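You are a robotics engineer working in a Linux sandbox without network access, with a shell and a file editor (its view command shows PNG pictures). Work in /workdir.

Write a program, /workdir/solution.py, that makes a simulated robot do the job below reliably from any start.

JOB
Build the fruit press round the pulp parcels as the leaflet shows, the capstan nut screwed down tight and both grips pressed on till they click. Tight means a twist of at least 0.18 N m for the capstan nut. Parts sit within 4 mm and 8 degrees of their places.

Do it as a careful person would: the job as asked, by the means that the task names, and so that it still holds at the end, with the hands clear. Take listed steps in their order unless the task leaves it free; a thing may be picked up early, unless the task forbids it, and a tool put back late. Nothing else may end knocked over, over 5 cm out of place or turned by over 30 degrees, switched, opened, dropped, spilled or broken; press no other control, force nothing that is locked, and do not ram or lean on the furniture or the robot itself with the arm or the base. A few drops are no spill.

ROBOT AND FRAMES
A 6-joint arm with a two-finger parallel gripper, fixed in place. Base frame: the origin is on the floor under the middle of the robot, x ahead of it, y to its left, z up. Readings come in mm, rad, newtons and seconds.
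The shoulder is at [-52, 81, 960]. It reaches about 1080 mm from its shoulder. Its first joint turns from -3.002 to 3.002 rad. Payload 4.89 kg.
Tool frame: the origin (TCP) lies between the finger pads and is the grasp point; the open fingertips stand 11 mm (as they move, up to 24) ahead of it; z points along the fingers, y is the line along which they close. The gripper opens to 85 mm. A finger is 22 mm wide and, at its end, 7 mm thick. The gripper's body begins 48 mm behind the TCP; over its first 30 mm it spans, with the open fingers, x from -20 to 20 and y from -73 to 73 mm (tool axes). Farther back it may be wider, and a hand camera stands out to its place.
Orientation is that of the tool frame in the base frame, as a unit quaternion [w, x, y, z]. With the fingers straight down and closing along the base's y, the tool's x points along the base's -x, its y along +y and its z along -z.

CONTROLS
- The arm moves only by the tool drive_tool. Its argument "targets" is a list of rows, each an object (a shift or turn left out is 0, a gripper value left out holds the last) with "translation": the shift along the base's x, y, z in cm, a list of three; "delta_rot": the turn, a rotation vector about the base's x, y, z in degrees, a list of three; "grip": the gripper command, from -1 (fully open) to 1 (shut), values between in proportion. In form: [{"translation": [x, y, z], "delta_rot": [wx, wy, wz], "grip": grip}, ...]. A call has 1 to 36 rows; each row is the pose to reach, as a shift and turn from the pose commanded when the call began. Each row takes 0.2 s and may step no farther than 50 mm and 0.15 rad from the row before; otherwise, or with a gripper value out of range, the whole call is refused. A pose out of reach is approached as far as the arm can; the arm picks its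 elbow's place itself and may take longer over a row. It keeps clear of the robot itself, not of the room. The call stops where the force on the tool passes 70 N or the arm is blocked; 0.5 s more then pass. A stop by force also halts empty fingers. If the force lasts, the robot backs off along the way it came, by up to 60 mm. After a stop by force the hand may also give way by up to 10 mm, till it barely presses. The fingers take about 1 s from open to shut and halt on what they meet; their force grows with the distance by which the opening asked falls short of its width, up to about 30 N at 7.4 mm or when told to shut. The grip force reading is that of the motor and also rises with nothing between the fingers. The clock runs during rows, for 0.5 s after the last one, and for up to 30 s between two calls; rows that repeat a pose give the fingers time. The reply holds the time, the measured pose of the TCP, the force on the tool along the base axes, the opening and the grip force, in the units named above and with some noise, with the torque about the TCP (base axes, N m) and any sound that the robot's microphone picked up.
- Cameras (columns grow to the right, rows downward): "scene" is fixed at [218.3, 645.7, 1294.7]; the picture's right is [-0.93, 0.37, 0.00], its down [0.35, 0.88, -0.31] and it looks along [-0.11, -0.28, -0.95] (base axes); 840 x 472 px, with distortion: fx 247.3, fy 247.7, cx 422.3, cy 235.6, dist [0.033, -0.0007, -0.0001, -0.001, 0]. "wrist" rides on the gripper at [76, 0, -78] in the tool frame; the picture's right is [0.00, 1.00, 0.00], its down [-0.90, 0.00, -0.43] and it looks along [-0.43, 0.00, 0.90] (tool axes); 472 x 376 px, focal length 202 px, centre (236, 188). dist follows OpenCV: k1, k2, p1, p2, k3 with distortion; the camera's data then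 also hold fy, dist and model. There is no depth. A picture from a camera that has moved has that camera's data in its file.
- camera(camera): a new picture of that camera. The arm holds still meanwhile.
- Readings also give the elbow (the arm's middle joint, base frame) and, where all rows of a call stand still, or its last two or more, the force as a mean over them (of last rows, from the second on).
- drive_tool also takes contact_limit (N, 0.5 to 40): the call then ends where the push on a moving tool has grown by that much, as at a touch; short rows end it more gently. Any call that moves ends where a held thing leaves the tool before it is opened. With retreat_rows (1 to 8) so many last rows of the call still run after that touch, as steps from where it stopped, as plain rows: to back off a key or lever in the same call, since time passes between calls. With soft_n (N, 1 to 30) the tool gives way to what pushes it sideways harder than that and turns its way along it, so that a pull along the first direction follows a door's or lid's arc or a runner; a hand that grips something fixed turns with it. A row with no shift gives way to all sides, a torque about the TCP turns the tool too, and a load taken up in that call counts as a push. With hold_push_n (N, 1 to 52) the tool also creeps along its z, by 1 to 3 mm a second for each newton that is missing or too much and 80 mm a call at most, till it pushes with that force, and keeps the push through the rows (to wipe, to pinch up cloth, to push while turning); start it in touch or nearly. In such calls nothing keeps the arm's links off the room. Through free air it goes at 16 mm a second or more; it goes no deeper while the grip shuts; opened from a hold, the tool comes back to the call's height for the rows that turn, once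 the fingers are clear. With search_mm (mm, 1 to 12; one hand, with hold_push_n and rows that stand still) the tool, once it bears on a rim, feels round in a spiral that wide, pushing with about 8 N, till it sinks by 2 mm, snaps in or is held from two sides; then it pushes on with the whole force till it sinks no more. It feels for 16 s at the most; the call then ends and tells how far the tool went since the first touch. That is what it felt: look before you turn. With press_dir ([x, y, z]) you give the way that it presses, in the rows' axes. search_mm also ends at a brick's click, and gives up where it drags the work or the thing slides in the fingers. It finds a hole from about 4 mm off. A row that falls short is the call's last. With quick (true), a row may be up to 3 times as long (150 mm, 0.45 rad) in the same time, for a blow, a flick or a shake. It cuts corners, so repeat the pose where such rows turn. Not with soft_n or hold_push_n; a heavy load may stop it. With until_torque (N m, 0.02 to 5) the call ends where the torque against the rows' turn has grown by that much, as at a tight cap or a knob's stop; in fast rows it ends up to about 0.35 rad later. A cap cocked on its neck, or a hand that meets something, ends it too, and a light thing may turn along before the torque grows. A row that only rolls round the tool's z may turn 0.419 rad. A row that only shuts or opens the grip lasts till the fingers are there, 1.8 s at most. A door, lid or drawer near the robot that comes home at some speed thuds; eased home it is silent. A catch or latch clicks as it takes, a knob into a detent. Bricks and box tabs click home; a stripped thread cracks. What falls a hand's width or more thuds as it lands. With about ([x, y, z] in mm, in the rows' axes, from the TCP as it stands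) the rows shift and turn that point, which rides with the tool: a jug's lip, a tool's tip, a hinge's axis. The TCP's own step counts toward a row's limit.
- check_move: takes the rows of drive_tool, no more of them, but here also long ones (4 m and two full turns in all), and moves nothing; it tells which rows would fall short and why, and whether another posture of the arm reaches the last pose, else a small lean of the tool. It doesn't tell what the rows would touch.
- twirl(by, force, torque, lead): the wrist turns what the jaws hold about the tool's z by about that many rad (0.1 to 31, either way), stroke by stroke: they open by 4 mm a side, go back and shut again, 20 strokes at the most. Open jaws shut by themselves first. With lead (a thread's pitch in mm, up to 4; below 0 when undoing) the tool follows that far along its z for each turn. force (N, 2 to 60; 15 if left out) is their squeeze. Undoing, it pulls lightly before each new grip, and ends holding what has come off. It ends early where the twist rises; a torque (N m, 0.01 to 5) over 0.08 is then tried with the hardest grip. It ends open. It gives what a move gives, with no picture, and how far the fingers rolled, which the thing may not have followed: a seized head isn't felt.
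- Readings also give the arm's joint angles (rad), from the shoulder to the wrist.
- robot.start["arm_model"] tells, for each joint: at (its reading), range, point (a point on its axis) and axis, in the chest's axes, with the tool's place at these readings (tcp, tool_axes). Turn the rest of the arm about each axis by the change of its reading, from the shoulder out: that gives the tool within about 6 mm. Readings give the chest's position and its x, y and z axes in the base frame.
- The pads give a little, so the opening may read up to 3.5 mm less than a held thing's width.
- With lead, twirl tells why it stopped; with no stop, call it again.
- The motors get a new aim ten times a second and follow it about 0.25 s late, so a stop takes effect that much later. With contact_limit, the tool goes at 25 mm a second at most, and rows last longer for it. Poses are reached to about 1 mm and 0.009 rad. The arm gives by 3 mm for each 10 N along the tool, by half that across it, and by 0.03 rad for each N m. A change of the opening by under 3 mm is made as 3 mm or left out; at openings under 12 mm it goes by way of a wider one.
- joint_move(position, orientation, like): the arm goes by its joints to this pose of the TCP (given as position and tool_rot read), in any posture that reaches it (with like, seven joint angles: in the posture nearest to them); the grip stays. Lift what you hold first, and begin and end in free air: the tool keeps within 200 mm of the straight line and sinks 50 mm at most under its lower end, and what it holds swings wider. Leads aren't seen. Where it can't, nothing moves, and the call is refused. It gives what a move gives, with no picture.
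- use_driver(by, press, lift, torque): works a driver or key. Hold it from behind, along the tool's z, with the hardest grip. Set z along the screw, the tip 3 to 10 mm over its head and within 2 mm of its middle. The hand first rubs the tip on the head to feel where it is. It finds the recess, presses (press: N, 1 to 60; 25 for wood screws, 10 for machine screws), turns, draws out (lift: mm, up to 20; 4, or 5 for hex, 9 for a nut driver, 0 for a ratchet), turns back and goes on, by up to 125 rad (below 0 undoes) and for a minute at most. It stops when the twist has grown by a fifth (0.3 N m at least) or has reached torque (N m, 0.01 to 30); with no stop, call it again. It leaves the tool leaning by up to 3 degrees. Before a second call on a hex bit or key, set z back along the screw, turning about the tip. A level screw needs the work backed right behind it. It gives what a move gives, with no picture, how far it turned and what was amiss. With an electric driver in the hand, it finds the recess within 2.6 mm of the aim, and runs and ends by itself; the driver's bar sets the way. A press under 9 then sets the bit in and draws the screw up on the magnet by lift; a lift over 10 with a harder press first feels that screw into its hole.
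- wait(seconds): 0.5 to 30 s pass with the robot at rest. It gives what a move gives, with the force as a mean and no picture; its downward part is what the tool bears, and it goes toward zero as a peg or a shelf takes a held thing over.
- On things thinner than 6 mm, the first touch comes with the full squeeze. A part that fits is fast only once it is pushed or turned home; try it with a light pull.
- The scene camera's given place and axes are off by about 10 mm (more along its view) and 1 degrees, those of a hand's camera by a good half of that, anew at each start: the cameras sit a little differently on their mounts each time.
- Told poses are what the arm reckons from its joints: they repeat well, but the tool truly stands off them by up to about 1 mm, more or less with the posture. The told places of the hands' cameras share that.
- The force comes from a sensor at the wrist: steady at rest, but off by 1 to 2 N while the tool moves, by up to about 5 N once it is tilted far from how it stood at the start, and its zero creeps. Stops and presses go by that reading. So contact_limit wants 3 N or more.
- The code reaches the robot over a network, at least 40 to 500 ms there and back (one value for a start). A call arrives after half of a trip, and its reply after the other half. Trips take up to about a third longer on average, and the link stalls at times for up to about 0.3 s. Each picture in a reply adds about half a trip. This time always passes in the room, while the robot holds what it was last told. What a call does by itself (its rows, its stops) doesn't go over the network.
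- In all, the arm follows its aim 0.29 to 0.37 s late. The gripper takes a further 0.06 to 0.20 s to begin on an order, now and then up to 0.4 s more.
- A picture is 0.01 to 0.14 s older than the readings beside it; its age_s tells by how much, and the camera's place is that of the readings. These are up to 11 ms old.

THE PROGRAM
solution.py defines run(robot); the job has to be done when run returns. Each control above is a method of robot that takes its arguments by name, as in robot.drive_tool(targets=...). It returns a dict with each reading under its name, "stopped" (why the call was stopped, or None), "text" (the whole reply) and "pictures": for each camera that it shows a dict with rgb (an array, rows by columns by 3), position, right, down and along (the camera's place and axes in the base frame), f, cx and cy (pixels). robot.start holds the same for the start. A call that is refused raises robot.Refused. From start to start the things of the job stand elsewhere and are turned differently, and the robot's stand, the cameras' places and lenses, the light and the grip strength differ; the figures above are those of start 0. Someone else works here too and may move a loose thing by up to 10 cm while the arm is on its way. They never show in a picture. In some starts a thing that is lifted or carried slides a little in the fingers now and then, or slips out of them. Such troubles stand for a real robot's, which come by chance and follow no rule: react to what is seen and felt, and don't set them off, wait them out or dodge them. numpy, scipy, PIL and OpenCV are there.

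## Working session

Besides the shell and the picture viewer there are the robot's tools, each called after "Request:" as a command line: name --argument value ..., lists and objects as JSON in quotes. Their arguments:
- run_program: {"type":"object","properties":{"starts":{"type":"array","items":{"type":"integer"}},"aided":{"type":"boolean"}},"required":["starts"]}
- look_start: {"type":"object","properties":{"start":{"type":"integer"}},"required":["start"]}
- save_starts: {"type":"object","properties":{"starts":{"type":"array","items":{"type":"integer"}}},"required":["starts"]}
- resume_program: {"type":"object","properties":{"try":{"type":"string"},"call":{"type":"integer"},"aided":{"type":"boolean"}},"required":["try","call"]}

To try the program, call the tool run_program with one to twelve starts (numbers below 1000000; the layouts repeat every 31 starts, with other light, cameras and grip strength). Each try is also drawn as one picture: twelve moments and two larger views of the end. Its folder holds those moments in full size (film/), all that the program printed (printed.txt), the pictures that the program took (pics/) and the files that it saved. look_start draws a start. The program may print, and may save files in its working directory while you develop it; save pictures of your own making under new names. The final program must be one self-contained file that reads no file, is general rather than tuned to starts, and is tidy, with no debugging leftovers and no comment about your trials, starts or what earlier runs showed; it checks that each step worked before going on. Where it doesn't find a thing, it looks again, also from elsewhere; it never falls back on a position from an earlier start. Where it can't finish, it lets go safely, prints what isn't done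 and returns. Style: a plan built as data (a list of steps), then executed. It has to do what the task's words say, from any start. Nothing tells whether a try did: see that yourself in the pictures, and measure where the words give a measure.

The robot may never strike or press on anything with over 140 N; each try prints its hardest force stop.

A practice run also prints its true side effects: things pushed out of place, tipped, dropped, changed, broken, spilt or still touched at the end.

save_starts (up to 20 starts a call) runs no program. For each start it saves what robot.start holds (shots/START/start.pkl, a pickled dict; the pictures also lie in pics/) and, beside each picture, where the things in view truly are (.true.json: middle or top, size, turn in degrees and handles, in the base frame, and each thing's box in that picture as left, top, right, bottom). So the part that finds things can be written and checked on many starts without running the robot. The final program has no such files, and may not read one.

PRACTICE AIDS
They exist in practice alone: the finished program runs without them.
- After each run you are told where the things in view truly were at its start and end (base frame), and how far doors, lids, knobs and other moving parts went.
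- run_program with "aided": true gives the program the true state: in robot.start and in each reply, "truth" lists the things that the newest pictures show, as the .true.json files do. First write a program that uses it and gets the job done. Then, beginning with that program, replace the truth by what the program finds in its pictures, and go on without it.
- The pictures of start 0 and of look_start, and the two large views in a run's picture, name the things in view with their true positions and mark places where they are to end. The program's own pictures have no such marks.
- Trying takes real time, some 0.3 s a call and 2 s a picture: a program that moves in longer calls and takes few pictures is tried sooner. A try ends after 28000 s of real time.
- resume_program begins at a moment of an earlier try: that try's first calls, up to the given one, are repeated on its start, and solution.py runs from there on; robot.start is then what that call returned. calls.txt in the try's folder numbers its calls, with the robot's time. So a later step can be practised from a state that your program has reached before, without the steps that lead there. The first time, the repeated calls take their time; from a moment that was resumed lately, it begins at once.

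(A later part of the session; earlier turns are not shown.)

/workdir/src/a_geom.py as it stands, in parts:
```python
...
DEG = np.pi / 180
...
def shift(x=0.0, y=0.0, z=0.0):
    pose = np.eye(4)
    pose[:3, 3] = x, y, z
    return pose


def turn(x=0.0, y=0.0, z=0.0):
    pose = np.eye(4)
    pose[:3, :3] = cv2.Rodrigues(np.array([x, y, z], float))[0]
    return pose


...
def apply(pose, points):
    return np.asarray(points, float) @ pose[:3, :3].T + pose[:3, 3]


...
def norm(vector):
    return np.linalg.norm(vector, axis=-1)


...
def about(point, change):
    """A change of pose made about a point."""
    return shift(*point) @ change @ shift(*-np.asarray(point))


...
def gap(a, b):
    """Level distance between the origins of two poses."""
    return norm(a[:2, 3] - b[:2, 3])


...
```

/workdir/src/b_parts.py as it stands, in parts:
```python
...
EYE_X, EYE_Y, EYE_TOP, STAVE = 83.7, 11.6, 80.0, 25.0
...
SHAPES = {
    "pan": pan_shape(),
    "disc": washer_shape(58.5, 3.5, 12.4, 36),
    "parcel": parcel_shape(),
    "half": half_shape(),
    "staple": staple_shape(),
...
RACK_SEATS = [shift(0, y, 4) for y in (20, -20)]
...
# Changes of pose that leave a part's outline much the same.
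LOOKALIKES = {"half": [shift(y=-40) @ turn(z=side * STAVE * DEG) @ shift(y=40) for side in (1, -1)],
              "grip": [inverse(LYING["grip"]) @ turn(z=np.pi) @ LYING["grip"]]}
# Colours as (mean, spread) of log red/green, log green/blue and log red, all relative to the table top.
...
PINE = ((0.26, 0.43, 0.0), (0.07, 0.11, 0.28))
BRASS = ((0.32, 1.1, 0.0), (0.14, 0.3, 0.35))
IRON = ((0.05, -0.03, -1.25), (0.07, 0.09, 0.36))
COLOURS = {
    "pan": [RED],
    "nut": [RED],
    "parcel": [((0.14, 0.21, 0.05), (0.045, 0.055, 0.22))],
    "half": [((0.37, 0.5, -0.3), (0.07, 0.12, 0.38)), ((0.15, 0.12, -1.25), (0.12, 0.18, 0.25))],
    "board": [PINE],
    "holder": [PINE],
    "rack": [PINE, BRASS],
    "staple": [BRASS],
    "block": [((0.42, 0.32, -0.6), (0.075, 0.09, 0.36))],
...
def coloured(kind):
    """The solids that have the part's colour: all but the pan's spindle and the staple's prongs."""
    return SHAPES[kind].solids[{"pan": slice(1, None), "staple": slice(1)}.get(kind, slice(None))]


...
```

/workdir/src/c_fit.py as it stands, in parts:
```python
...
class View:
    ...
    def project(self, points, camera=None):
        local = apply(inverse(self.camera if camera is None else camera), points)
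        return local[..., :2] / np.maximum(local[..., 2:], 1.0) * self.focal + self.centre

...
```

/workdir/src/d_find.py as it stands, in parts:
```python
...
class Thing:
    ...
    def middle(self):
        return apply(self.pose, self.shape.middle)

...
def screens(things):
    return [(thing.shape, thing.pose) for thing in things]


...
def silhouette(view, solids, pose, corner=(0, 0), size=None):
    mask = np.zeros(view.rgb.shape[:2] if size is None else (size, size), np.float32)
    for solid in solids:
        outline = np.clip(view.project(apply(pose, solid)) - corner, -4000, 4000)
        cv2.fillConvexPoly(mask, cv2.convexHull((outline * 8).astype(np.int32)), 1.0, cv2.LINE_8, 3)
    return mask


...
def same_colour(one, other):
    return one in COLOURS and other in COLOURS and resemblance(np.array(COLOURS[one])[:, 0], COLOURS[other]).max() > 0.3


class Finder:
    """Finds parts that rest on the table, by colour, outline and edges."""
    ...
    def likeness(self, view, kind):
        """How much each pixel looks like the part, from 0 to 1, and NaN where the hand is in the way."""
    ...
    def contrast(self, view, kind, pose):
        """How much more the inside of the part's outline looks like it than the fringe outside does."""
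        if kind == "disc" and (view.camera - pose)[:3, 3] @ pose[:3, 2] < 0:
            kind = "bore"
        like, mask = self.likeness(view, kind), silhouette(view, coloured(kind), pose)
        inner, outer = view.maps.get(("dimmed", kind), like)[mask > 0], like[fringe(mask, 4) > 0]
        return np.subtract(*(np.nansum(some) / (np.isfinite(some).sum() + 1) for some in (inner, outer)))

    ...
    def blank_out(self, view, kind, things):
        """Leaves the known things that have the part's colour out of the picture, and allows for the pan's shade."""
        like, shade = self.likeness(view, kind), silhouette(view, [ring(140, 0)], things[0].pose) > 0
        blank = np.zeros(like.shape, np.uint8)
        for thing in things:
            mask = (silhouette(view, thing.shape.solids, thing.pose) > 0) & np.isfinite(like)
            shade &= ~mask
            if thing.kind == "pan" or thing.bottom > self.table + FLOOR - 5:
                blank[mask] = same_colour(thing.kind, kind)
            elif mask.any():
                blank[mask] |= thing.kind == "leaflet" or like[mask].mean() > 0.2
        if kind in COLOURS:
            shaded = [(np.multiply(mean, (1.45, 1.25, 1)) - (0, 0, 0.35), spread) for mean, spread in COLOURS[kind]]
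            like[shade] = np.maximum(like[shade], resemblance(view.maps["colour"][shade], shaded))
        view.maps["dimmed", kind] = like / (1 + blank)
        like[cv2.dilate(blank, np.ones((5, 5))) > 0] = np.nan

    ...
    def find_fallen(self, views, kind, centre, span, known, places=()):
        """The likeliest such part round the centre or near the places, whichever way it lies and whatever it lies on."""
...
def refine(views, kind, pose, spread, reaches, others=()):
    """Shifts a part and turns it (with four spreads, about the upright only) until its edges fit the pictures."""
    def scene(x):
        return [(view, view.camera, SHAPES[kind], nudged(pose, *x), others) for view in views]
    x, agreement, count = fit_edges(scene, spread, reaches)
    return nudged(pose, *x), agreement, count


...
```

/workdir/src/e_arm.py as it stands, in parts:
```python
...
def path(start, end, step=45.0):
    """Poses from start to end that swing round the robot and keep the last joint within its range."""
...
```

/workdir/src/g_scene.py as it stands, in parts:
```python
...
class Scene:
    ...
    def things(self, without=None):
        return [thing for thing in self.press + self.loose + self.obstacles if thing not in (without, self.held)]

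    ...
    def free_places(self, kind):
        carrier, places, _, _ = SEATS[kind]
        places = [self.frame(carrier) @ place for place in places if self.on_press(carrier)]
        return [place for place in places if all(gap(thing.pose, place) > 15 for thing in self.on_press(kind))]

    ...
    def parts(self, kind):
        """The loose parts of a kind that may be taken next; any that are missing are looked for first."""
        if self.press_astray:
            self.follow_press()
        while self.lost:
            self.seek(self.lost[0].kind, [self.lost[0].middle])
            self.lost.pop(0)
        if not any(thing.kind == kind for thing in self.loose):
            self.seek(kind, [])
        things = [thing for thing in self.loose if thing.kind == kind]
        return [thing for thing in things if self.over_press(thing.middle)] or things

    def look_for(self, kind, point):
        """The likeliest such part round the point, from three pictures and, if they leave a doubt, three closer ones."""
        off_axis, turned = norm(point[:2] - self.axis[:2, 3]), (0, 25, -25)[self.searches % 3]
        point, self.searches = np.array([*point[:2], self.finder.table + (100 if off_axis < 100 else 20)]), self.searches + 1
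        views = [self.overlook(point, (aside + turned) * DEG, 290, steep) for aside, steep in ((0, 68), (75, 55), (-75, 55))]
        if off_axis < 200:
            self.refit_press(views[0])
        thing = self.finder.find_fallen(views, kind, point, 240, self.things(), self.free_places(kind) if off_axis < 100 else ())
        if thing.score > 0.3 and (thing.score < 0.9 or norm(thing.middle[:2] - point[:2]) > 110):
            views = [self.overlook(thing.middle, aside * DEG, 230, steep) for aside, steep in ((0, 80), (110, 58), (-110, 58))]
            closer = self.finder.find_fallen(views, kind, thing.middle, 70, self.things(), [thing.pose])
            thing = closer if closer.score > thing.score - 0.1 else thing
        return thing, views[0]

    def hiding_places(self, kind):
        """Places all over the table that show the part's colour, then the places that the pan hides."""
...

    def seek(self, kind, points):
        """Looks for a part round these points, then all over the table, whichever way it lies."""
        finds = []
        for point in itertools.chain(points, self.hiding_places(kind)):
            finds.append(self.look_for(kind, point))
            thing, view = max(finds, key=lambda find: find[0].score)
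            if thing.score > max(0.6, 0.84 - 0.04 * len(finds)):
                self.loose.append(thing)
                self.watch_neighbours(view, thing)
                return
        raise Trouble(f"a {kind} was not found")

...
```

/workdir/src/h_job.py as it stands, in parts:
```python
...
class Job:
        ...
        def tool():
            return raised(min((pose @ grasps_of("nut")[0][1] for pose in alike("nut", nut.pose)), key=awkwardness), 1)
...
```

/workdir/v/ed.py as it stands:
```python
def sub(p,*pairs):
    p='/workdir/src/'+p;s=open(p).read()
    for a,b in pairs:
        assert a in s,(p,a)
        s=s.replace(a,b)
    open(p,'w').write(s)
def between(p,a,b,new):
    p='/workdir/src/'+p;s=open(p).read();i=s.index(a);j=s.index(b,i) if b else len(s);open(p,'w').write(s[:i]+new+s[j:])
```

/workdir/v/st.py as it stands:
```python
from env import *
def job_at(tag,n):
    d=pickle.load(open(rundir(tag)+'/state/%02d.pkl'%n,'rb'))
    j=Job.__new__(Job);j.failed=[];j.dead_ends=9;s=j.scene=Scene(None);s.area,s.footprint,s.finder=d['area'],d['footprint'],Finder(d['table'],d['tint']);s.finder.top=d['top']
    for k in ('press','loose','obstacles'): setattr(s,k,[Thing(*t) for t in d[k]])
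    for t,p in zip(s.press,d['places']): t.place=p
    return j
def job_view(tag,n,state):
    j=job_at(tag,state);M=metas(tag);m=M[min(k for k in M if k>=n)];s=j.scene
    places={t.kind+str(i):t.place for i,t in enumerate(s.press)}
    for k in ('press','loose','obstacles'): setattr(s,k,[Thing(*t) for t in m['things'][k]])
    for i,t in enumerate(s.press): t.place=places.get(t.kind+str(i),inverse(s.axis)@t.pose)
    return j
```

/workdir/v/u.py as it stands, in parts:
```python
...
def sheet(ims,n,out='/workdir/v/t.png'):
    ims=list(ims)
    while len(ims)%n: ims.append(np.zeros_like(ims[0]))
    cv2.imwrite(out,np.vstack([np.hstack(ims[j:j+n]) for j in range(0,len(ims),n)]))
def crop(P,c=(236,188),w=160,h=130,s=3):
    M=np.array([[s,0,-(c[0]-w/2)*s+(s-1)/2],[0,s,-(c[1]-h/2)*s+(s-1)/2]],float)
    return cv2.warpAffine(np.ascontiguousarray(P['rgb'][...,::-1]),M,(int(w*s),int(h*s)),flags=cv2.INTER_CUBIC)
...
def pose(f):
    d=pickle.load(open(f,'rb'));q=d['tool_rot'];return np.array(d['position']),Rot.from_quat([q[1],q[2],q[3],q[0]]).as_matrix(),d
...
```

View /workdir/v/t.png

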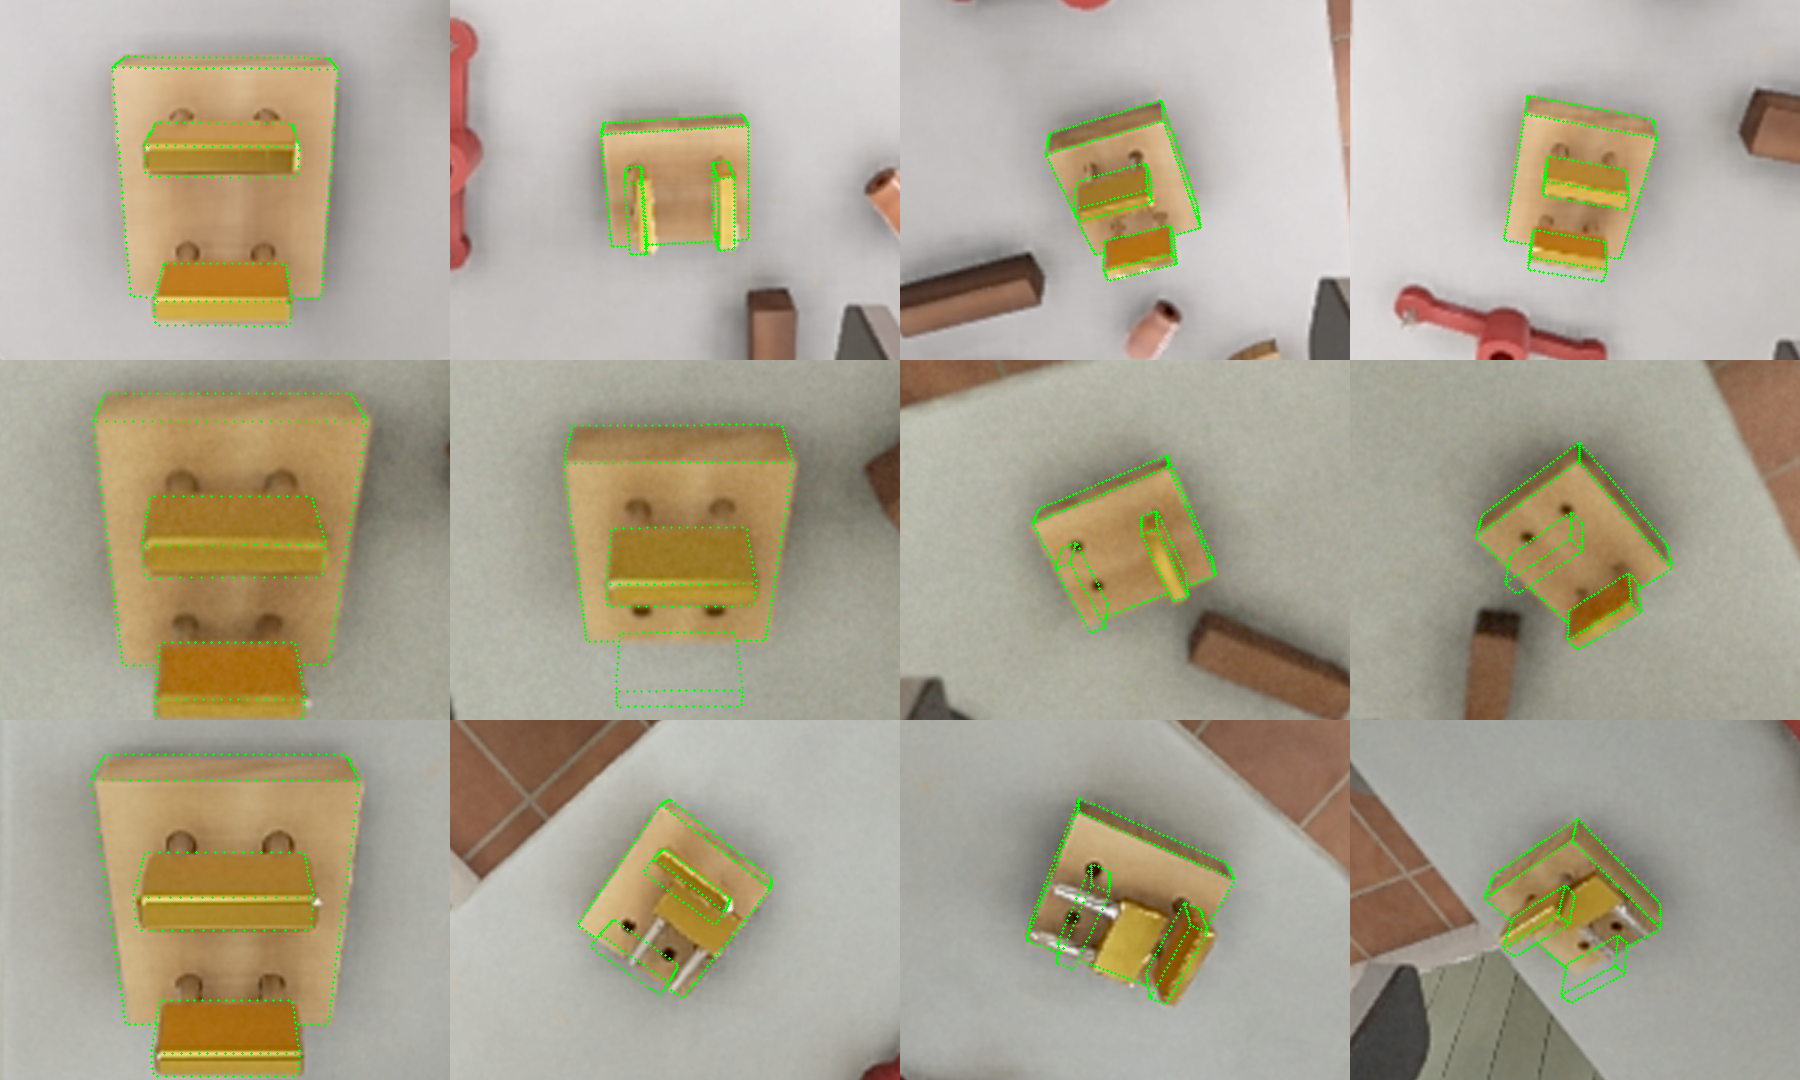

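```bash
cd /workdir; grep -h "was not where it had been" runs/*/log.txt | sed 's/.*Setback//' | sort | uniq -c; grep -l "staple was not where" runs/*/log.txt; cd v; cat > t30.py <<'E'
from st import *
ims=[]
for tag,state,calls in (('038_start37',6,[360,369,371,373]),('038_start47',7,[221,238,242,244]),('038_start38',6,[295,306,308,310])):
    V,st=loadrun(tag,calls);j=job_view(tag,calls[1],state);s=j.scene;F=s.finder
    h=[t for t in s.obstacles if t.kind=='holder'][0]
    for v in V.values():
        L=np.nan_to_num(F.likeness(v,'staple'),nan=.3)
        m=silhouette(v,h.shape.solids,h.pose)>0
        for seat in RACK_SEATS:
            mm=silhouette(v,coloured('staple'),h.pose@seat)>0
            print(tag,'%.2f'%L[m].mean(),'%.2f'%F.contrast(v,'staple',h.pose@seat),np.median(v.maps['colour'][mm],0).round(2),'ag %.2f'%refine([v],'staple',h.pose@seat,(2,2,.5,.05),(4,3,2,1.5),screens([h]))[1], end=' | ')
        print()
        ims.append(u.crop(dict(rgb=np.dstack([L*255]*3).astype('u1')),v.project(h.middle),150,120,2))
u.sheet(ims,4,'/workdir/v/t.png')
print([(a,b) for a in COLOURS for b in COLOURS if a!=b and same_colour(a,b)])
E
OMP_NUM_THREADS=1 python3 t30.py; cat ../src/c_fit.py
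```

```text
      2  the board was not where it had been
      1  the disc was not where it had been
      1  the half was not where it had been
      1  the nut was not where it had been
     15  the parcel was not where it had been
      1  the staple was not where it had been
      1 [159 331s] !!!!! Trouble the parcel could not be fitted: the arm was stopped: stopped in row 10: the held thing left the tool; the commanded pose is now the measured one; the parcel needs another grasp; the parcel was not where it had been
runs/038_start47/log.txt
038_start37 0.57 0.31 [0.38 1.28 0.02] ag 0.71 | 038_start37 0.57 0.34 [ 0.32  0.96 -0.01] ag 0.78 | 
038_start37 0.58 0.20 [ 0.25  0.63 -0.07] ag 0.49 | 038_start37 0.58 0.31 [0.17 0.8  0.15] ag 0.73 | 
038_start37 0.57 0.35 [ 0.34  1.21 -0.28] ag 0.74 | 038_start37 0.57 0.19 [ 0.48  1.16 -0.12] ag 0.74 | 
038_start37 0.61 0.11 [ 0.26  1.11 -0.01] ag 0.73 | 038_start37 0.61 0.35 [ 0.35  1.11 -0.13] ag 0.73 | 
038_start47 0.71 0.22 [ 0.35  1.17 -0.04] ag 0.46 | 038_start47 0.71 0.19 [0.54 1.56 0.01] ag 0.51 | 
038_start47 0.71 0.28 [ 0.32  1.24 -0.09] ag 0.44 | 038_start47 0.71 -0.16 [-0.01  0.    0.05] ag 0.21 | 
038_start47 0.65 0.31 [0.32 0.97 0.01] ag 0.46 | 038_start47 0.65 0.22 [0.29 0.46 0.08] ag 0.31 | 
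038_start47 0.56 0.20 [ 0.44  1.11 -0.14] ag 0.60 | 038_start47 0.56 0.09 [0.3  0.43 0.06] ag 0.23 | 
038_start38 0.65 0.07 [ 0.55  1.82 -0.03] ag 0.75 | 038_start38 0.65 0.22 [ 0.36  1.17 -0.05] ag 0.73 | 
038_start38 0.61 0.16 [ 0.23  0.33 -0.17] ag 0.35 | 038_start38 0.61 0.02 [ 0.36  1.26 -0.17] ag 0.69 | 
038_start38 0.49 -0.07 [ 0.32  0.39 -0.39] ag 0.35 | 038_start38 0.49 -0.17 [ 0.53  1.31 -0.33] ag 0.43 | 
038_start38 0.62 -0.02 [0.01 0.03 0.1 ] ag 0.22 | 038_start38 0.62 0.25 [0.28 0.95 0.09] ag 0.55 | 
[('pan', 'nut'), ('nut', 'pan'), ('parcel', 'board'), ('parcel', 'holder'), ('parcel', 'rack'), ('parcel', 'leaflet'), ('half', 'board'), ('half', 'holder'), ('half', 'rack'), ('half', 'staple'), ('half', 'block'), ('half', 'plate'), ('half', 'grip'), ('half', 'leaflet'), ('board', 'half'), ('board', 'holder'), ('board', 'rack'), ('board', 'staple'), ('board', 'grip'), ('board', 'leaflet'), ('holder', 'half'), ('holder', 'board'), ('holder', 'rack'), ('holder', 'staple'), ('holder', 'grip'), ('holder', 'leaflet'), ('rack', 'half'), ('rack', 'board'), ('rack', 'holder'), ('rack', 'staple'), ('rack', 'grip'), ('rack', 'leaflet'), ('staple', 'rack'), ('block', 'half'), ('block', 'leaflet'), ('plate', 'half'), ('grip', 'half'), ('grip', 'rack'), ('grip', 'staple'), ('grip', 'block'), ('grip', 'leaflet'), ('leaflet', 'pan'), ('leaflet', 'nut'), ('leaflet', 'parcel'), ('leaflet', 'half'), ('leaflet', 'board'), ('leaflet', 'holder'), ('leaflet', 'rack'), ('leaflet', 'block'), ('leaflet', 'grip')]


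# ---------------------------------------------------------------- fitting shapes to pictures

class View:
    """A wrist picture with the told place of its camera and the state of the hand."""

    def __init__(self, picture, tool, opening):
        self.rgb = np.ascontiguousarray(picture["rgb"])
        self.focal, self.centre = picture["f"], np.array([picture["cx"], picture["cy"]]) - 0.5
        self.told = shift(*picture["position"])
        axes = np.c_[picture["right"], picture["down"], picture["along"]]
        self.told[:3, :3] = Rotation.from_matrix(axes).as_matrix()
        self.camera, self.tool, self.opening = self.told, tool, opening
        self.hand = Shape(hand_solids(opening)[:10], step=50)
        mix = np.array([[0.3, 0.5, 0.2], [0.8, -0.8, 0], [0, 0.6, -0.6]], np.float32)
        self.tones = self.rgb.astype(np.float32) @ mix.T
        self.maps = {}

    def project(self, points, camera=None):
        local = apply(inverse(self.camera if camera is None else camera), points)
        return local[..., :2] / np.maximum(local[..., 2:], 1.0) * self.focal + self.centre

    def inside(self, pixels, margin=3):
        return ((pixels > margin) & (pixels < np.array(self.rgb.shape[1::-1]) - 1 - margin)).all(-1)

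    def on_level(self, pixels, z):
        """Where the rays through these pixels meet the level plane at height z."""
        flat = (np.asarray(pixels, float) - self.centre) / self.focal
        rays = np.concatenate([flat, np.ones_like(flat[..., :1])], -1) @ self.camera[:3, :3].T
        return self.camera[:3, 3] + rays * (z - self.camera[2, 3]) / np.minimum(rays[..., 2:], -1e-3)

    def visible(self, shape, pose, others=()):
        """Indices of the shape's edge points that this picture should show."""
        eye = self.camera[:3, 3]
        index = shape.edges_facing(apply(inverse(pose), eye))
        index = index[self.inside(self.project(apply(pose, shape.points[index])))]
        screens = [(shape, pose, -0.15), (self.hand, self.tool, 1.2)] + [(*other, 0.3) for other in others]
        for screen, place, swell in screens:
            points = apply(inverse(place) @ pose, shape.points[index])
            index = index[~screen.hides(apply(inverse(place), eye), points, swell)]
        return index

    def find_edges(self, points, tangents, reach):
        """Looks across each expected edge; gives the best edge's pixel, the normal and the edge's contrast."""
        pixels = self.project(points)
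        along = self.project(points + 0.5 * tangents) - pixels
        foreshortened = norm(along) < 0.1 * self.focal / norm(points - self.camera[:3, 3])
        along /= norm(along)[:, None] + 1e-9
        normals = along[:, ::-1] * (1, -1)
        offsets = np.arange(-np.ceil(reach) - 1.5, np.ceil(reach) + 1.6, 0.5)
        grid = pixels[:, None] + offsets[:, None] * normals[:, None]
        profile = sum(cv2.remap(self.tones, (grid + side * along[:, None]).astype(np.float32), None,
                                cv2.INTER_CUBIC, borderMode=cv2.BORDER_REPLICATE) for side in (-1, 0, 1)) / 3
        slope = norm(profile[:, 2:] - profile[:, :-2])
        before, here, after = slope[:, :-2], slope[:, 1:-1], slope[:, 2:]
        offsets = offsets[2:-2]
        merit = np.where((here >= before) & (here > after), np.sqrt(here), 0) * np.exp(-(offsets / reach) ** 2)
        best = (np.arange(len(points)), merit.argmax(1))
        bend = np.minimum(before[best] - 2 * here[best] + after[best], -1e-6)
        offset = offsets[best[1]] + np.clip(0.25 * (before[best] - after[best]) / bend, -0.5, 0.5)
        contrast = np.where((merit[best] > 0) & ~foreshortened, here[best], 0)
        return pixels + offset[:, None] * normals, normals, contrast


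def fit_edges(scene, spread, reaches):
    """Finds the numbers x, each expected within its spread of 0, that lay the shapes on the pictures' edges.

    scene(x) lists (view, camera pose, shape, shape's pose, other shapes that may hide it).
    Gives x, the share of the expected edge points that were found and their count.
    """
    spread = np.asarray(spread, float)
    x, agreement, count = np.zeros(len(spread)), 0.0, 0
    for reach in reaches:
        found = []
        for view, camera, shape, pose, others in scene(x):
            view.camera = camera
            index = view.visible(shape, pose, others)
            found.append((index, *view.find_edges(apply(pose, shape.points[index]),
                                                  shape.tangents[index] @ pose[:3, :3].T, reach))
                         if len(index) else (index, np.zeros((0, 2)), np.zeros((0, 2)), np.zeros(0)))
        contrast = np.concatenate([entry[3] for entry in found])
        count = len(contrast)
        if count < 12:
            return x, 0.0, count
        trust = contrast ** 2 / (contrast ** 2 + 8.0 ** 2)

        def misses(values):
            return np.concatenate([((view.project(apply(pose, shape.points[index]), camera) - pixels) * normals).sum(1)
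                                   for (view, camera, shape, pose, _), (index, pixels, normals, _)
                                   in zip(scene(values), found)])

        miss = misses(x)
        slopes = np.array([(misses(x + 1e-3 * step) - miss) * 1e3 for step in np.diag(spread)]).T
        change, scale = np.zeros(len(x)), max(0.35, 0.25 * reach)
        for _ in range(6):
            weight = trust / (1 + ((miss + slopes @ change) / scale) ** 2) / (3 * scale) ** 2
            normal = slopes.T @ (slopes * weight[:, None]) + np.eye(len(x))
            change = -np.linalg.solve(normal, slopes.T @ (weight * miss) + x / spread)
        x = x + change * spread
        agreement = np.mean(trust * (np.abs(miss + slopes @ change) < 0.7))
    return x, agreement, count
```

View /workdir/v/t.png

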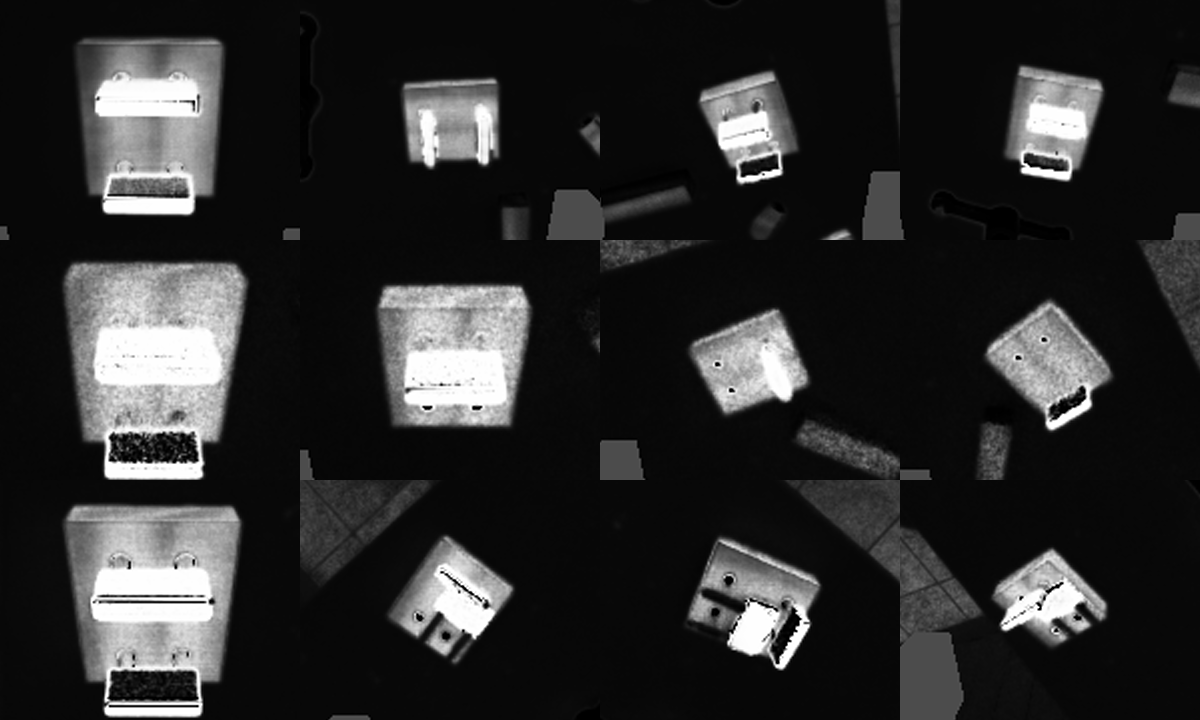

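```bash
cd /workdir/v; cat > t31.py <<'E'
from st import *
import matplotlib
E
python3 -c "import matplotlib" 2>&1; cat > t31.py <<'E'
from st import *
B=[];P=[]
for d in sorted(glob.glob('/workdir/runs/03[78]_start*')):
    tag=os.path.basename(d);M=metas(tag)
    calls=[n for n,m in M.items() if m['things'] and (m['held']=='staple' or any(k=='staple' for k,_ in m['things']['loose']))]
    calls=calls[::max(1,len(calls)//25)]+[n for n in calls if M[n]['held']=='staple']
    V,st=loadrun(tag,calls);F=Finder(st['table'],st['tint'])
    for n,v in V.items():
        m=v.meta;F.likeness(v,'staple');C=v.maps['colour'];ok=np.isfinite(v.maps['staple'])
        st_=[T for k,T in m['things']['loose']+m['things']['press'] if k=='staple'];h=[T for k,T in m['things']['obstacles'] if k=='holder']
        if not h: continue
        allm=sum(silhouette(v,SHAPES['staple'].solids,T) for T in st_)+np.zeros(ok.shape,'f4')
        if m['held']=='staple': st_=[v.tool@m['hold']]
        elif m['held'] or norm(h[0][:3,3]-v.camera[:3,3])>420: continue
        for T in st_:
            k=(cv2.erode(silhouette(v,coloured('staple'),T),np.ones((3,3)))>0)&ok
            if k.sum()>20: B.append(C[k][np.random.randint(k.sum(),size=100)])
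        k=(cv2.erode(silhouette(v,SHAPES['holder'].solids,h[0]),np.ones((3,3)))>0)&ok&(cv2.dilate(allm,np.ones((7,7)))==0)
        if k.sum()>20 and not m['held']: P.append(C[k][np.random.randint(k.sum(),size=100)])
B=np.vstack(B);P=np.vstack(P);pickle.dump((B,P),open('brass.pkl','wb'));print(len(B),len(P))
for X in (B,P):
    for lo in np.arange(0,2.4,.15):
        k=(X[:,1]>lo)&(X[:,1]<=lo+.15)
        if k.sum()>10: print('%.2f %.3f'%(lo,k.mean()),np.percentile(X[k,0],[10,50,90]).round(2),np.percentile(X[k,2],[10,50,90]).round(2))
    print()
E
OMP_NUM_THREADS=1 python3 t31.py
```

```text
Traceback (most recent call last):
  File "<string>", line 1, in <module>
    import matplotlib
ModuleNotFoundError: No module named 'matplotlib'
15700 5200
0.00 0.029 [-0.01  0.03  0.48] [-0.73  0.02  0.3 ]
0.15 0.019 [0.01 0.11 0.29] [-0.68  0.01  0.29]
0.30 0.027 [0.03 0.17 0.35] [-0.34  0.04  0.27]
0.45 0.033 [0.09 0.19 0.35] [-0.37 -0.03  0.25]
0.60 0.042 [0.13 0.22 0.36] [-0.28 -0.01  0.23]
0.75 0.057 [0.15 0.24 0.42] [-0.32  0.01  0.22]
0.90 0.082 [0.18 0.26 0.44] [-0.3  -0.02  0.16]
1.05 0.128 [0.22 0.31 0.46] [-0.29 -0.06  0.12]
1.20 0.191 [0.24 0.32 0.45] [-0.36 -0.17  0.05]
1.35 0.119 [0.29 0.36 0.56] [-0.48 -0.22 -0.06]
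1.50 0.057 [0.33 0.52 0.62] [-0.56 -0.24 -0.05]
1.65 0.054 [0.38 0.58 0.65] [-0.5  -0.26 -0.05]
1.80 0.054 [0.51 0.61 0.66] [-0.46 -0.19 -0.06]
1.95 0.048 [0.51 0.63 0.68] [-0.36 -0.18 -0.06]
2.10 0.024 [0.43 0.63 0.69] [-0.43 -0.18 -0.06]
2.25 0.008 [0.37 0.62 0.71] [-0.76 -0.28 -0.1 ]

0.00 0.009 [0.04 0.09 0.14] [-0.29 -0.18 -0.02]
0.15 0.051 [0.13 0.17 0.23] [-0.49  0.1   0.22]
0.30 0.534 [0.19 0.24 0.29] [-0.13  0.08  0.18]
0.45 0.376 [0.25 0.3  0.35] [-0.32 -0.04  0.11]
0.60 0.012 [0.3  0.38 0.42] [-0.63 -0.46 -0.07]
0.75 0.005 [0.31 0.41 0.45] [-0.89 -0.24 -0.09]
0.90 0.002 [0.24 0.43 0.47] [-0.35 -0.1   0.05]
1.05 0.003 [0.29 0.36 0.61] [-1.02 -0.07 -0.03]
1.20 0.005 [0.26 0.33 0.48] [-0.7  -0.1   0.07]
```

```bash
cd /workdir; cd v; python3 - <<'E'
from ed import *
sub('/workdir/src/b_parts.py',
('BRASS = ((0.32, 1.1, 0.0), (0.14, 0.3, 0.35))','BRASS = [((0.29, 1.12, -0.05), (0.11, 0.19, 0.32)), ((0.55, 1.75, -0.2), (0.12, 0.25, 0.32))]'),
('"rack": [PINE, BRASS]','"rack": [PINE] + BRASS'),
('"staple": [BRASS]','"staple": BRASS'),
('''LOOKALIKES = {"half": [shift(y=-40) @ turn(z=side * STAVE * DEG) @ shift(y=40) for side in (1, -1)],
''','''LOOKALIKES = {"half": [about((0, -40, 0), turn(z=side * STAVE * DEG)) for side in (1, -1)] + [about((0, 0, 42.4), turn(y=np.pi))],
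              "staple": [about((0, 0, 39.5), turn(y=np.pi))],
'''))
sub('/workdir/src/d_find.py',
('''            elif mask.any():
''','''            elif mask.any() and (thing.kind, kind) != ("holder", "staple"):
'''))
sub('/workdir/src/g_scene.py',
('''            self.seek(self.lost[0].kind, [self.lost[0].middle])''','''            self.seek(self.lost[0].kind, [self.lost[0].pose])'''),
('''    def look_for(self, kind, point):
        """The likeliest such part round the point, from three pictures and, if they leave a doubt, three closer ones."""
''','''    def likely_places(self, kind, point):
        """The seats near the point, on the press or in the holder, that such a part may have dropped into."""
        seats = [thing.pose @ seat for thing in self.obstacles if (thing.kind, kind) == ("holder", "staple") for seat in RACK_SEATS]
        seats = [seat for seat in seats if all(gap(thing.pose, seat) > 15 for thing in self.loose)]
        return [place for place in seats + self.free_places(kind) if norm(place[:2, 3] - point[:2]) < 150]

    def look_for(self, kind, point, guesses=()):
        """The likeliest such part round the point, from three pictures and, if they leave a doubt, three closer ones."""
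'''),
('self.things(), self.free_places(kind) if off_axis < 100 else ())','self.things(), [*guesses, *self.likely_places(kind, point)])'),
('''    def seek(self, kind, points):
        """Looks for a part round these points, then all over the table, whichever way it lies."""
        finds = []
        for point in itertools.chain(points, self.hiding_places(kind)):
            finds.append(self.look_for(kind, point))
''','''    def seek(self, kind, guesses=()):
        """Looks for a part round these poses, then all over the table, whichever way it lies."""
        finds = []
        for point in itertools.chain((apply(pose, SHAPES[kind].middle) for pose in guesses), self.hiding_places(kind)):
            finds.append(self.look_for(kind, point, () if finds else guesses))
'''),
('self.seek(kind, [])','self.seek(kind)'))
E
cat > t32.py <<'E'
from st import *
ims=[]
def ff(tag,state,calls,k,guess=None):
    V,st=loadrun(tag,calls);j=job_view(tag,calls[0],state);s=j.scene;F=s.finder;vs=list(V.values())
    ax=[(v.camera[:3,3],v.camera[:3,2]) for v in vs]
    A=sum(np.eye(3)-np.outer(d,d) for _,d in ax);p=np.linalg.solve(A,sum((np.eye(3)-np.outer(d,d))@o for o,d in ax))
    t0=time.time();t=F.find_fallen(vs,k,p,240,s.things(),s.likely_places(k,p)+([] if guess is None else [guess]));print(tag,calls,k,'%.2f'%t.score,t.middle.round(1),'lean %.0f'%(t.lean/DEG),'cpu %.0f'%(time.time()-t0),p.round(),flush=True)
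    w=max(90,int(t.shape.radius*2.2))
    ims.extend(ov(v,k,t.pose,c=v.project(t.middle if t.score else p),w=w,h=w*3//4,s=max(1,300//w),others=screens(s.things())) for v in vs)
    return t
def done(n=6): u.sheet([cv2.resize(i,(300,225)) for i in ims],n,'/workdir/v/t.png')
if __name__=='__main__':
  for a in (('038_start37',6,[369,371,373]),('038_start47',7,[242,244,246]),('038_start47',7,[248,250,252]),('038_start38',6,[306,308,310])): ff(*a,'staple')
  done()
E
OMP_NUM_THREADS=1 python3 t32.py; cd ..;  grep -E 'DROP|!!!!!|fallen| -> \[' runs/038_start41/log.txt | cut -c1-170| awk -F'[][ ]' '$2>=300 && $2<=420'; grep -E 'DROP|!!!!!|fallen' runs/038_start34/log.txt | grep -i staple | cut -c1-170;  grep -E 'DROP|!!!!!|fallen' runs/038_start3[57]/log.txt | grep -i half | cut -c1-170
```

```text
[310 611s] fallen staple score 1.04 lean 90 bottom 0.0 at [650. 469. 744.] up [-0. -1.  0.] cpu 3
[318 630s] DROP staple row 17/25 bottom 145 from axis 102
[319 632s] !!!!! Setback the arm was stopped: test drop
[328 646s] fallen staple score 0.89 lean 163 bottom 64.1 at [633. 286. 829.] up [-0.  -0.3 -1. ] cpu 11
[334 673s] fallen staple score 0.94 lean 163 bottom 65.5 at [633. 285. 831.] up [-0.  -0.3 -1. ] cpu 12
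[334 673s] !!!!! Setback there is no way to take hold of the staple
[342 719s] fallen staple score 0.87 lean 0 bottom 41.0 at [628. 291. 805.] up [-0.  0.  1.] cpu 12
[348 747s] fallen staple score 0.84 lean 7 bottom 37.9 at [628. 290. 804.] up [-0.1 -0.   1. ] cpu 9
[357 771s] !!!!! Setback the staple has turned too far in the fingers
[370 800s] fallen staple score 0.78 lean 175 bottom 54.0 at [632. 292. 819.] up [-0.  -0.1 -1. ] cpu 6
[376 821s] fallen staple score 0.79 lean 0 bottom 26.8 at [633. 292. 791.] up [-0.  0.  1.] cpu 10
[398 874s] fallen staple score 0.80 lean 28 bottom 47.4 at [635. 291. 811.] up [-0.1  0.5  0.9] cpu 7
[404 899s] fallen staple score 0.67 lean 33 bottom 40.6 at [626. 286. 808.] up [-0.5 -0.   0.8] cpu 10
[201 417s] DROP staple row 26/37 bottom 185 from axis 64
[211 432s] fallen staple score 0.00 lean 0 bottom 0.0 at [  0.   0. 764.] up [0. 0. 1.] cpu 5
[233 481s] fallen staple score 0.63 lean 119 bottom 12.4 at [ 710. -558.  779.] up [-0.9 -0.1 -0.5] cpu 3
[239 499s] fallen staple score 0.73 lean 107 bottom 0.0 at [ 689. -546.  762.] up [-0.8  0.5 -0.3] cpu 10
[245 522s] fallen staple score 0.00 lean 0 bottom 0.0 at [  0.   0. 764.] up [0. 0. 1.] cpu 2
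[262 560s] !!!!! Setback there is no way to take hold of the staple
[270 578s] fallen staple score 0.80 lean 57 bottom 5.0 at [ 685. -553.  768.] up [ 0.8 -0.3  0.5] cpu 5
[277 601s] fallen staple score 0.00 lean 0 bottom 0.0 at [  0.   0. 764.] up [0. 0. 1.] cpu 10
[299 654s] fallen staple score 0.66 lean 75 bottom 0.0 at [ 688. -552.  758.] up [ 0.9 -0.3  0.3] cpu 8
[306 680s] fallen staple score 0.41 lean 76 bottom 0.0 at [ 688. -551.  758.] up [ 0.9 -0.2  0.2] cpu 10
[306 680s] !!!!! Setback there is no way to take hold of the staple
[314 718s] fallen staple score 0.00 lean 0 bottom 0.0 at [  0.   0. 764.] up [0. 0. 1.] cpu 10
[336 771s] fallen staple score 0.49 lean 67 bottom 20.4 at [ 678. -560.  781.] up [ 0.9 -0.1  0.4] cpu 7
[342 794s] fallen staple score 0.80 lean 124 bottom 0.0 at [ 711. -542.  765.] up [ 0.6 -0.6 -0.6] cpu 11
[342 794s] !!!!! Setback there is no way to take hold of the staple
[350 827s] fallen staple score 0.00 lean 0 bottom 0.0 at [  0.   0. 764.] up [0. 0. 1.] cpu 0
[372 870s] fallen staple score 0.00 lean 0 bottom 0.0 at [  0.   0. 764.] up [0. 0. 1.] cpu 6
[378 886s] fallen staple score 0.00 lean 0 bottom 0.0 at [  0.   0. 764.] up [0. 0. 1.] cpu 8
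[384 908s] fallen staple score 0.00 lean 0 bottom 0.0 at [  0.   0. 764.] up [0. 0. 1.] cpu 2
[390 923s] fallen staple score 0.00 lean 0 bottom 0.0 at [  0.   0. 764.] up [0. 0. 1.] cpu 3
[396 940s] fallen staple score 0.00 lean 0 bottom 0.0 at [  0.   0. 764.] up [0. 0. 1.] cpu 3
[402 956s] fallen staple score 0.77 lean 80 bottom 6.7 at [ 693. -550.  761.] up [-0.8  0.6  0.2] cpu 7
[409 981s] fallen staple score 0.64 lean 166 bottom 8.6 at [ 711. -559.  776.] up [ 0.2 -0.  -1. ] cpu 10
[409 981s] !!!!! Trouble there is no way to take hold of the staple
runs/038_start35/log.txt:[136 277s] DROP half row 18/25 bottom 230 from axis 83
runs/038_start35/log.txt:[146 294s] fallen half score 1.07 lean 90 bottom 0.0 at [370. 393. 774.] up [ 0.1 -1.   0. ] cpu 10
runs/038_start35/log.txt:[152 321s] fallen half score 1.18 lean 90 bottom 0.0 at [370. 394. 774.] up [ 0.1 -1.  -0. ] cpu 4
runs/038_start35/log.txt:[192 417s] fallen half score 1.10 lean 0 bottom 0.0 at [348. 523. 782.] up [-0. -0.  1.] cpu 3
runs/038_start35/log.txt:[200 439s] DROP half row 23/39 bottom 145 from axis 137
runs/038_start35/log.txt:[210 458s] fallen half score 1.03 lean 90 bottom 0.0 at [538. 172. 774.] up [-0.1 -1.   0. ] cpu 10
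runs/038_start35/log.txt:[216 483s] fallen half score 0.95 lean 90 bottom 0.0 at [538. 173. 774.] up [-0.1 -1.  -0. ] cpu 4
runs/038_start35/log.txt:[238 539s] fallen half score 0.99 lean 0 bottom 0.0 at [354. 532. 782.] up [-0.  0.  1.] cpu 3
runs/038_start37/log.txt:[137 312s] DROP half row 25/31 bottom 230 from axis 80
runs/038_start37/log.txt:[147 332s] fallen half score 0.99 lean 0 bottom 0.0 at [ 943. -358.  782.] up [0. 0. 1.] cpu 4
runs/038_start37/log.txt:[153 348s] fallen half score 1.00 lean 0 bottom 0.0 at [ 942. -359.  782.] up [-0. -0.  1.] cpu 7
runs/038_start37/log.txt:[236 552s] !!!!! Setback the half does not go into its place
runs/038_start37/log.txt:[249 581s] fallen half score 0.98 lean 0 bottom 0.0 at [ 942. -356.  782.] up [ 0. -0.  1.] cpu 3
runs/038_start37/log.txt:[291 697s] !!!!! Setback the half does not stay in its place
runs/038_start37/log.txt:[299 714s] fallen half score 0.95 lean 177 bottom 55.3 at [ 676. -411.  840.] up [ 0. -0. -1.] cpu 18
runs/038_start37/log.txt:[319 783s] fallen half score 1.13 lean 90 bottom 0.0 at [ 753. -132.  774.] up [-0.1 -1.   0. ] cpu 8
runs/038_start37/log.txt:[340 841s] fallen half score 1.11 lean 0 bottom 0.0 at [ 747. -130.  782.] up [0. 0. 1.] cpu 3Traceback (most recent call last):
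  File "<stdin>", line 2, in <module>
  File "/workdir/v/ed.py", line 2, in sub
    p='/workdir/src/'+p;s=open(p).read()
                          ~~~~^^^
FileNotFoundError: [Errno 2] No such file or directory: '/workdir/src//workdir/src/b_parts.py'
Traceback (most recent call last):
  File "/workdir/v/t32.py", line 13, in <module>
    for a in (('038_start37',6,[369,371,373]),('038_start47',7,[242,244,246]),('038_start47',7,[248,250,252]),('038_start38',6,[306,308,310])): ff(*a,'staple')
                                                                                                                                                ~~^^^^^^^^^^^^^
  File "/workdir/v/t32.py", line 7, in ff
    t0=time.time();t=F.find_fallen(vs,k,p,240,s.things(),s.likely_places(k,p)+([] if guess is None else [guess]));print(tag,calls,k,'%.2f'%t.score,t.middle.round(1),'lean %.0f'%(t.lean/DEG),'cpu %.0f'%(time.time()-t0),p.round(),flush=True)
                                                         ^^^^^^^^^^^^^^^
AttributeError: 'Scene' object has no attribute 'likely_places'
```

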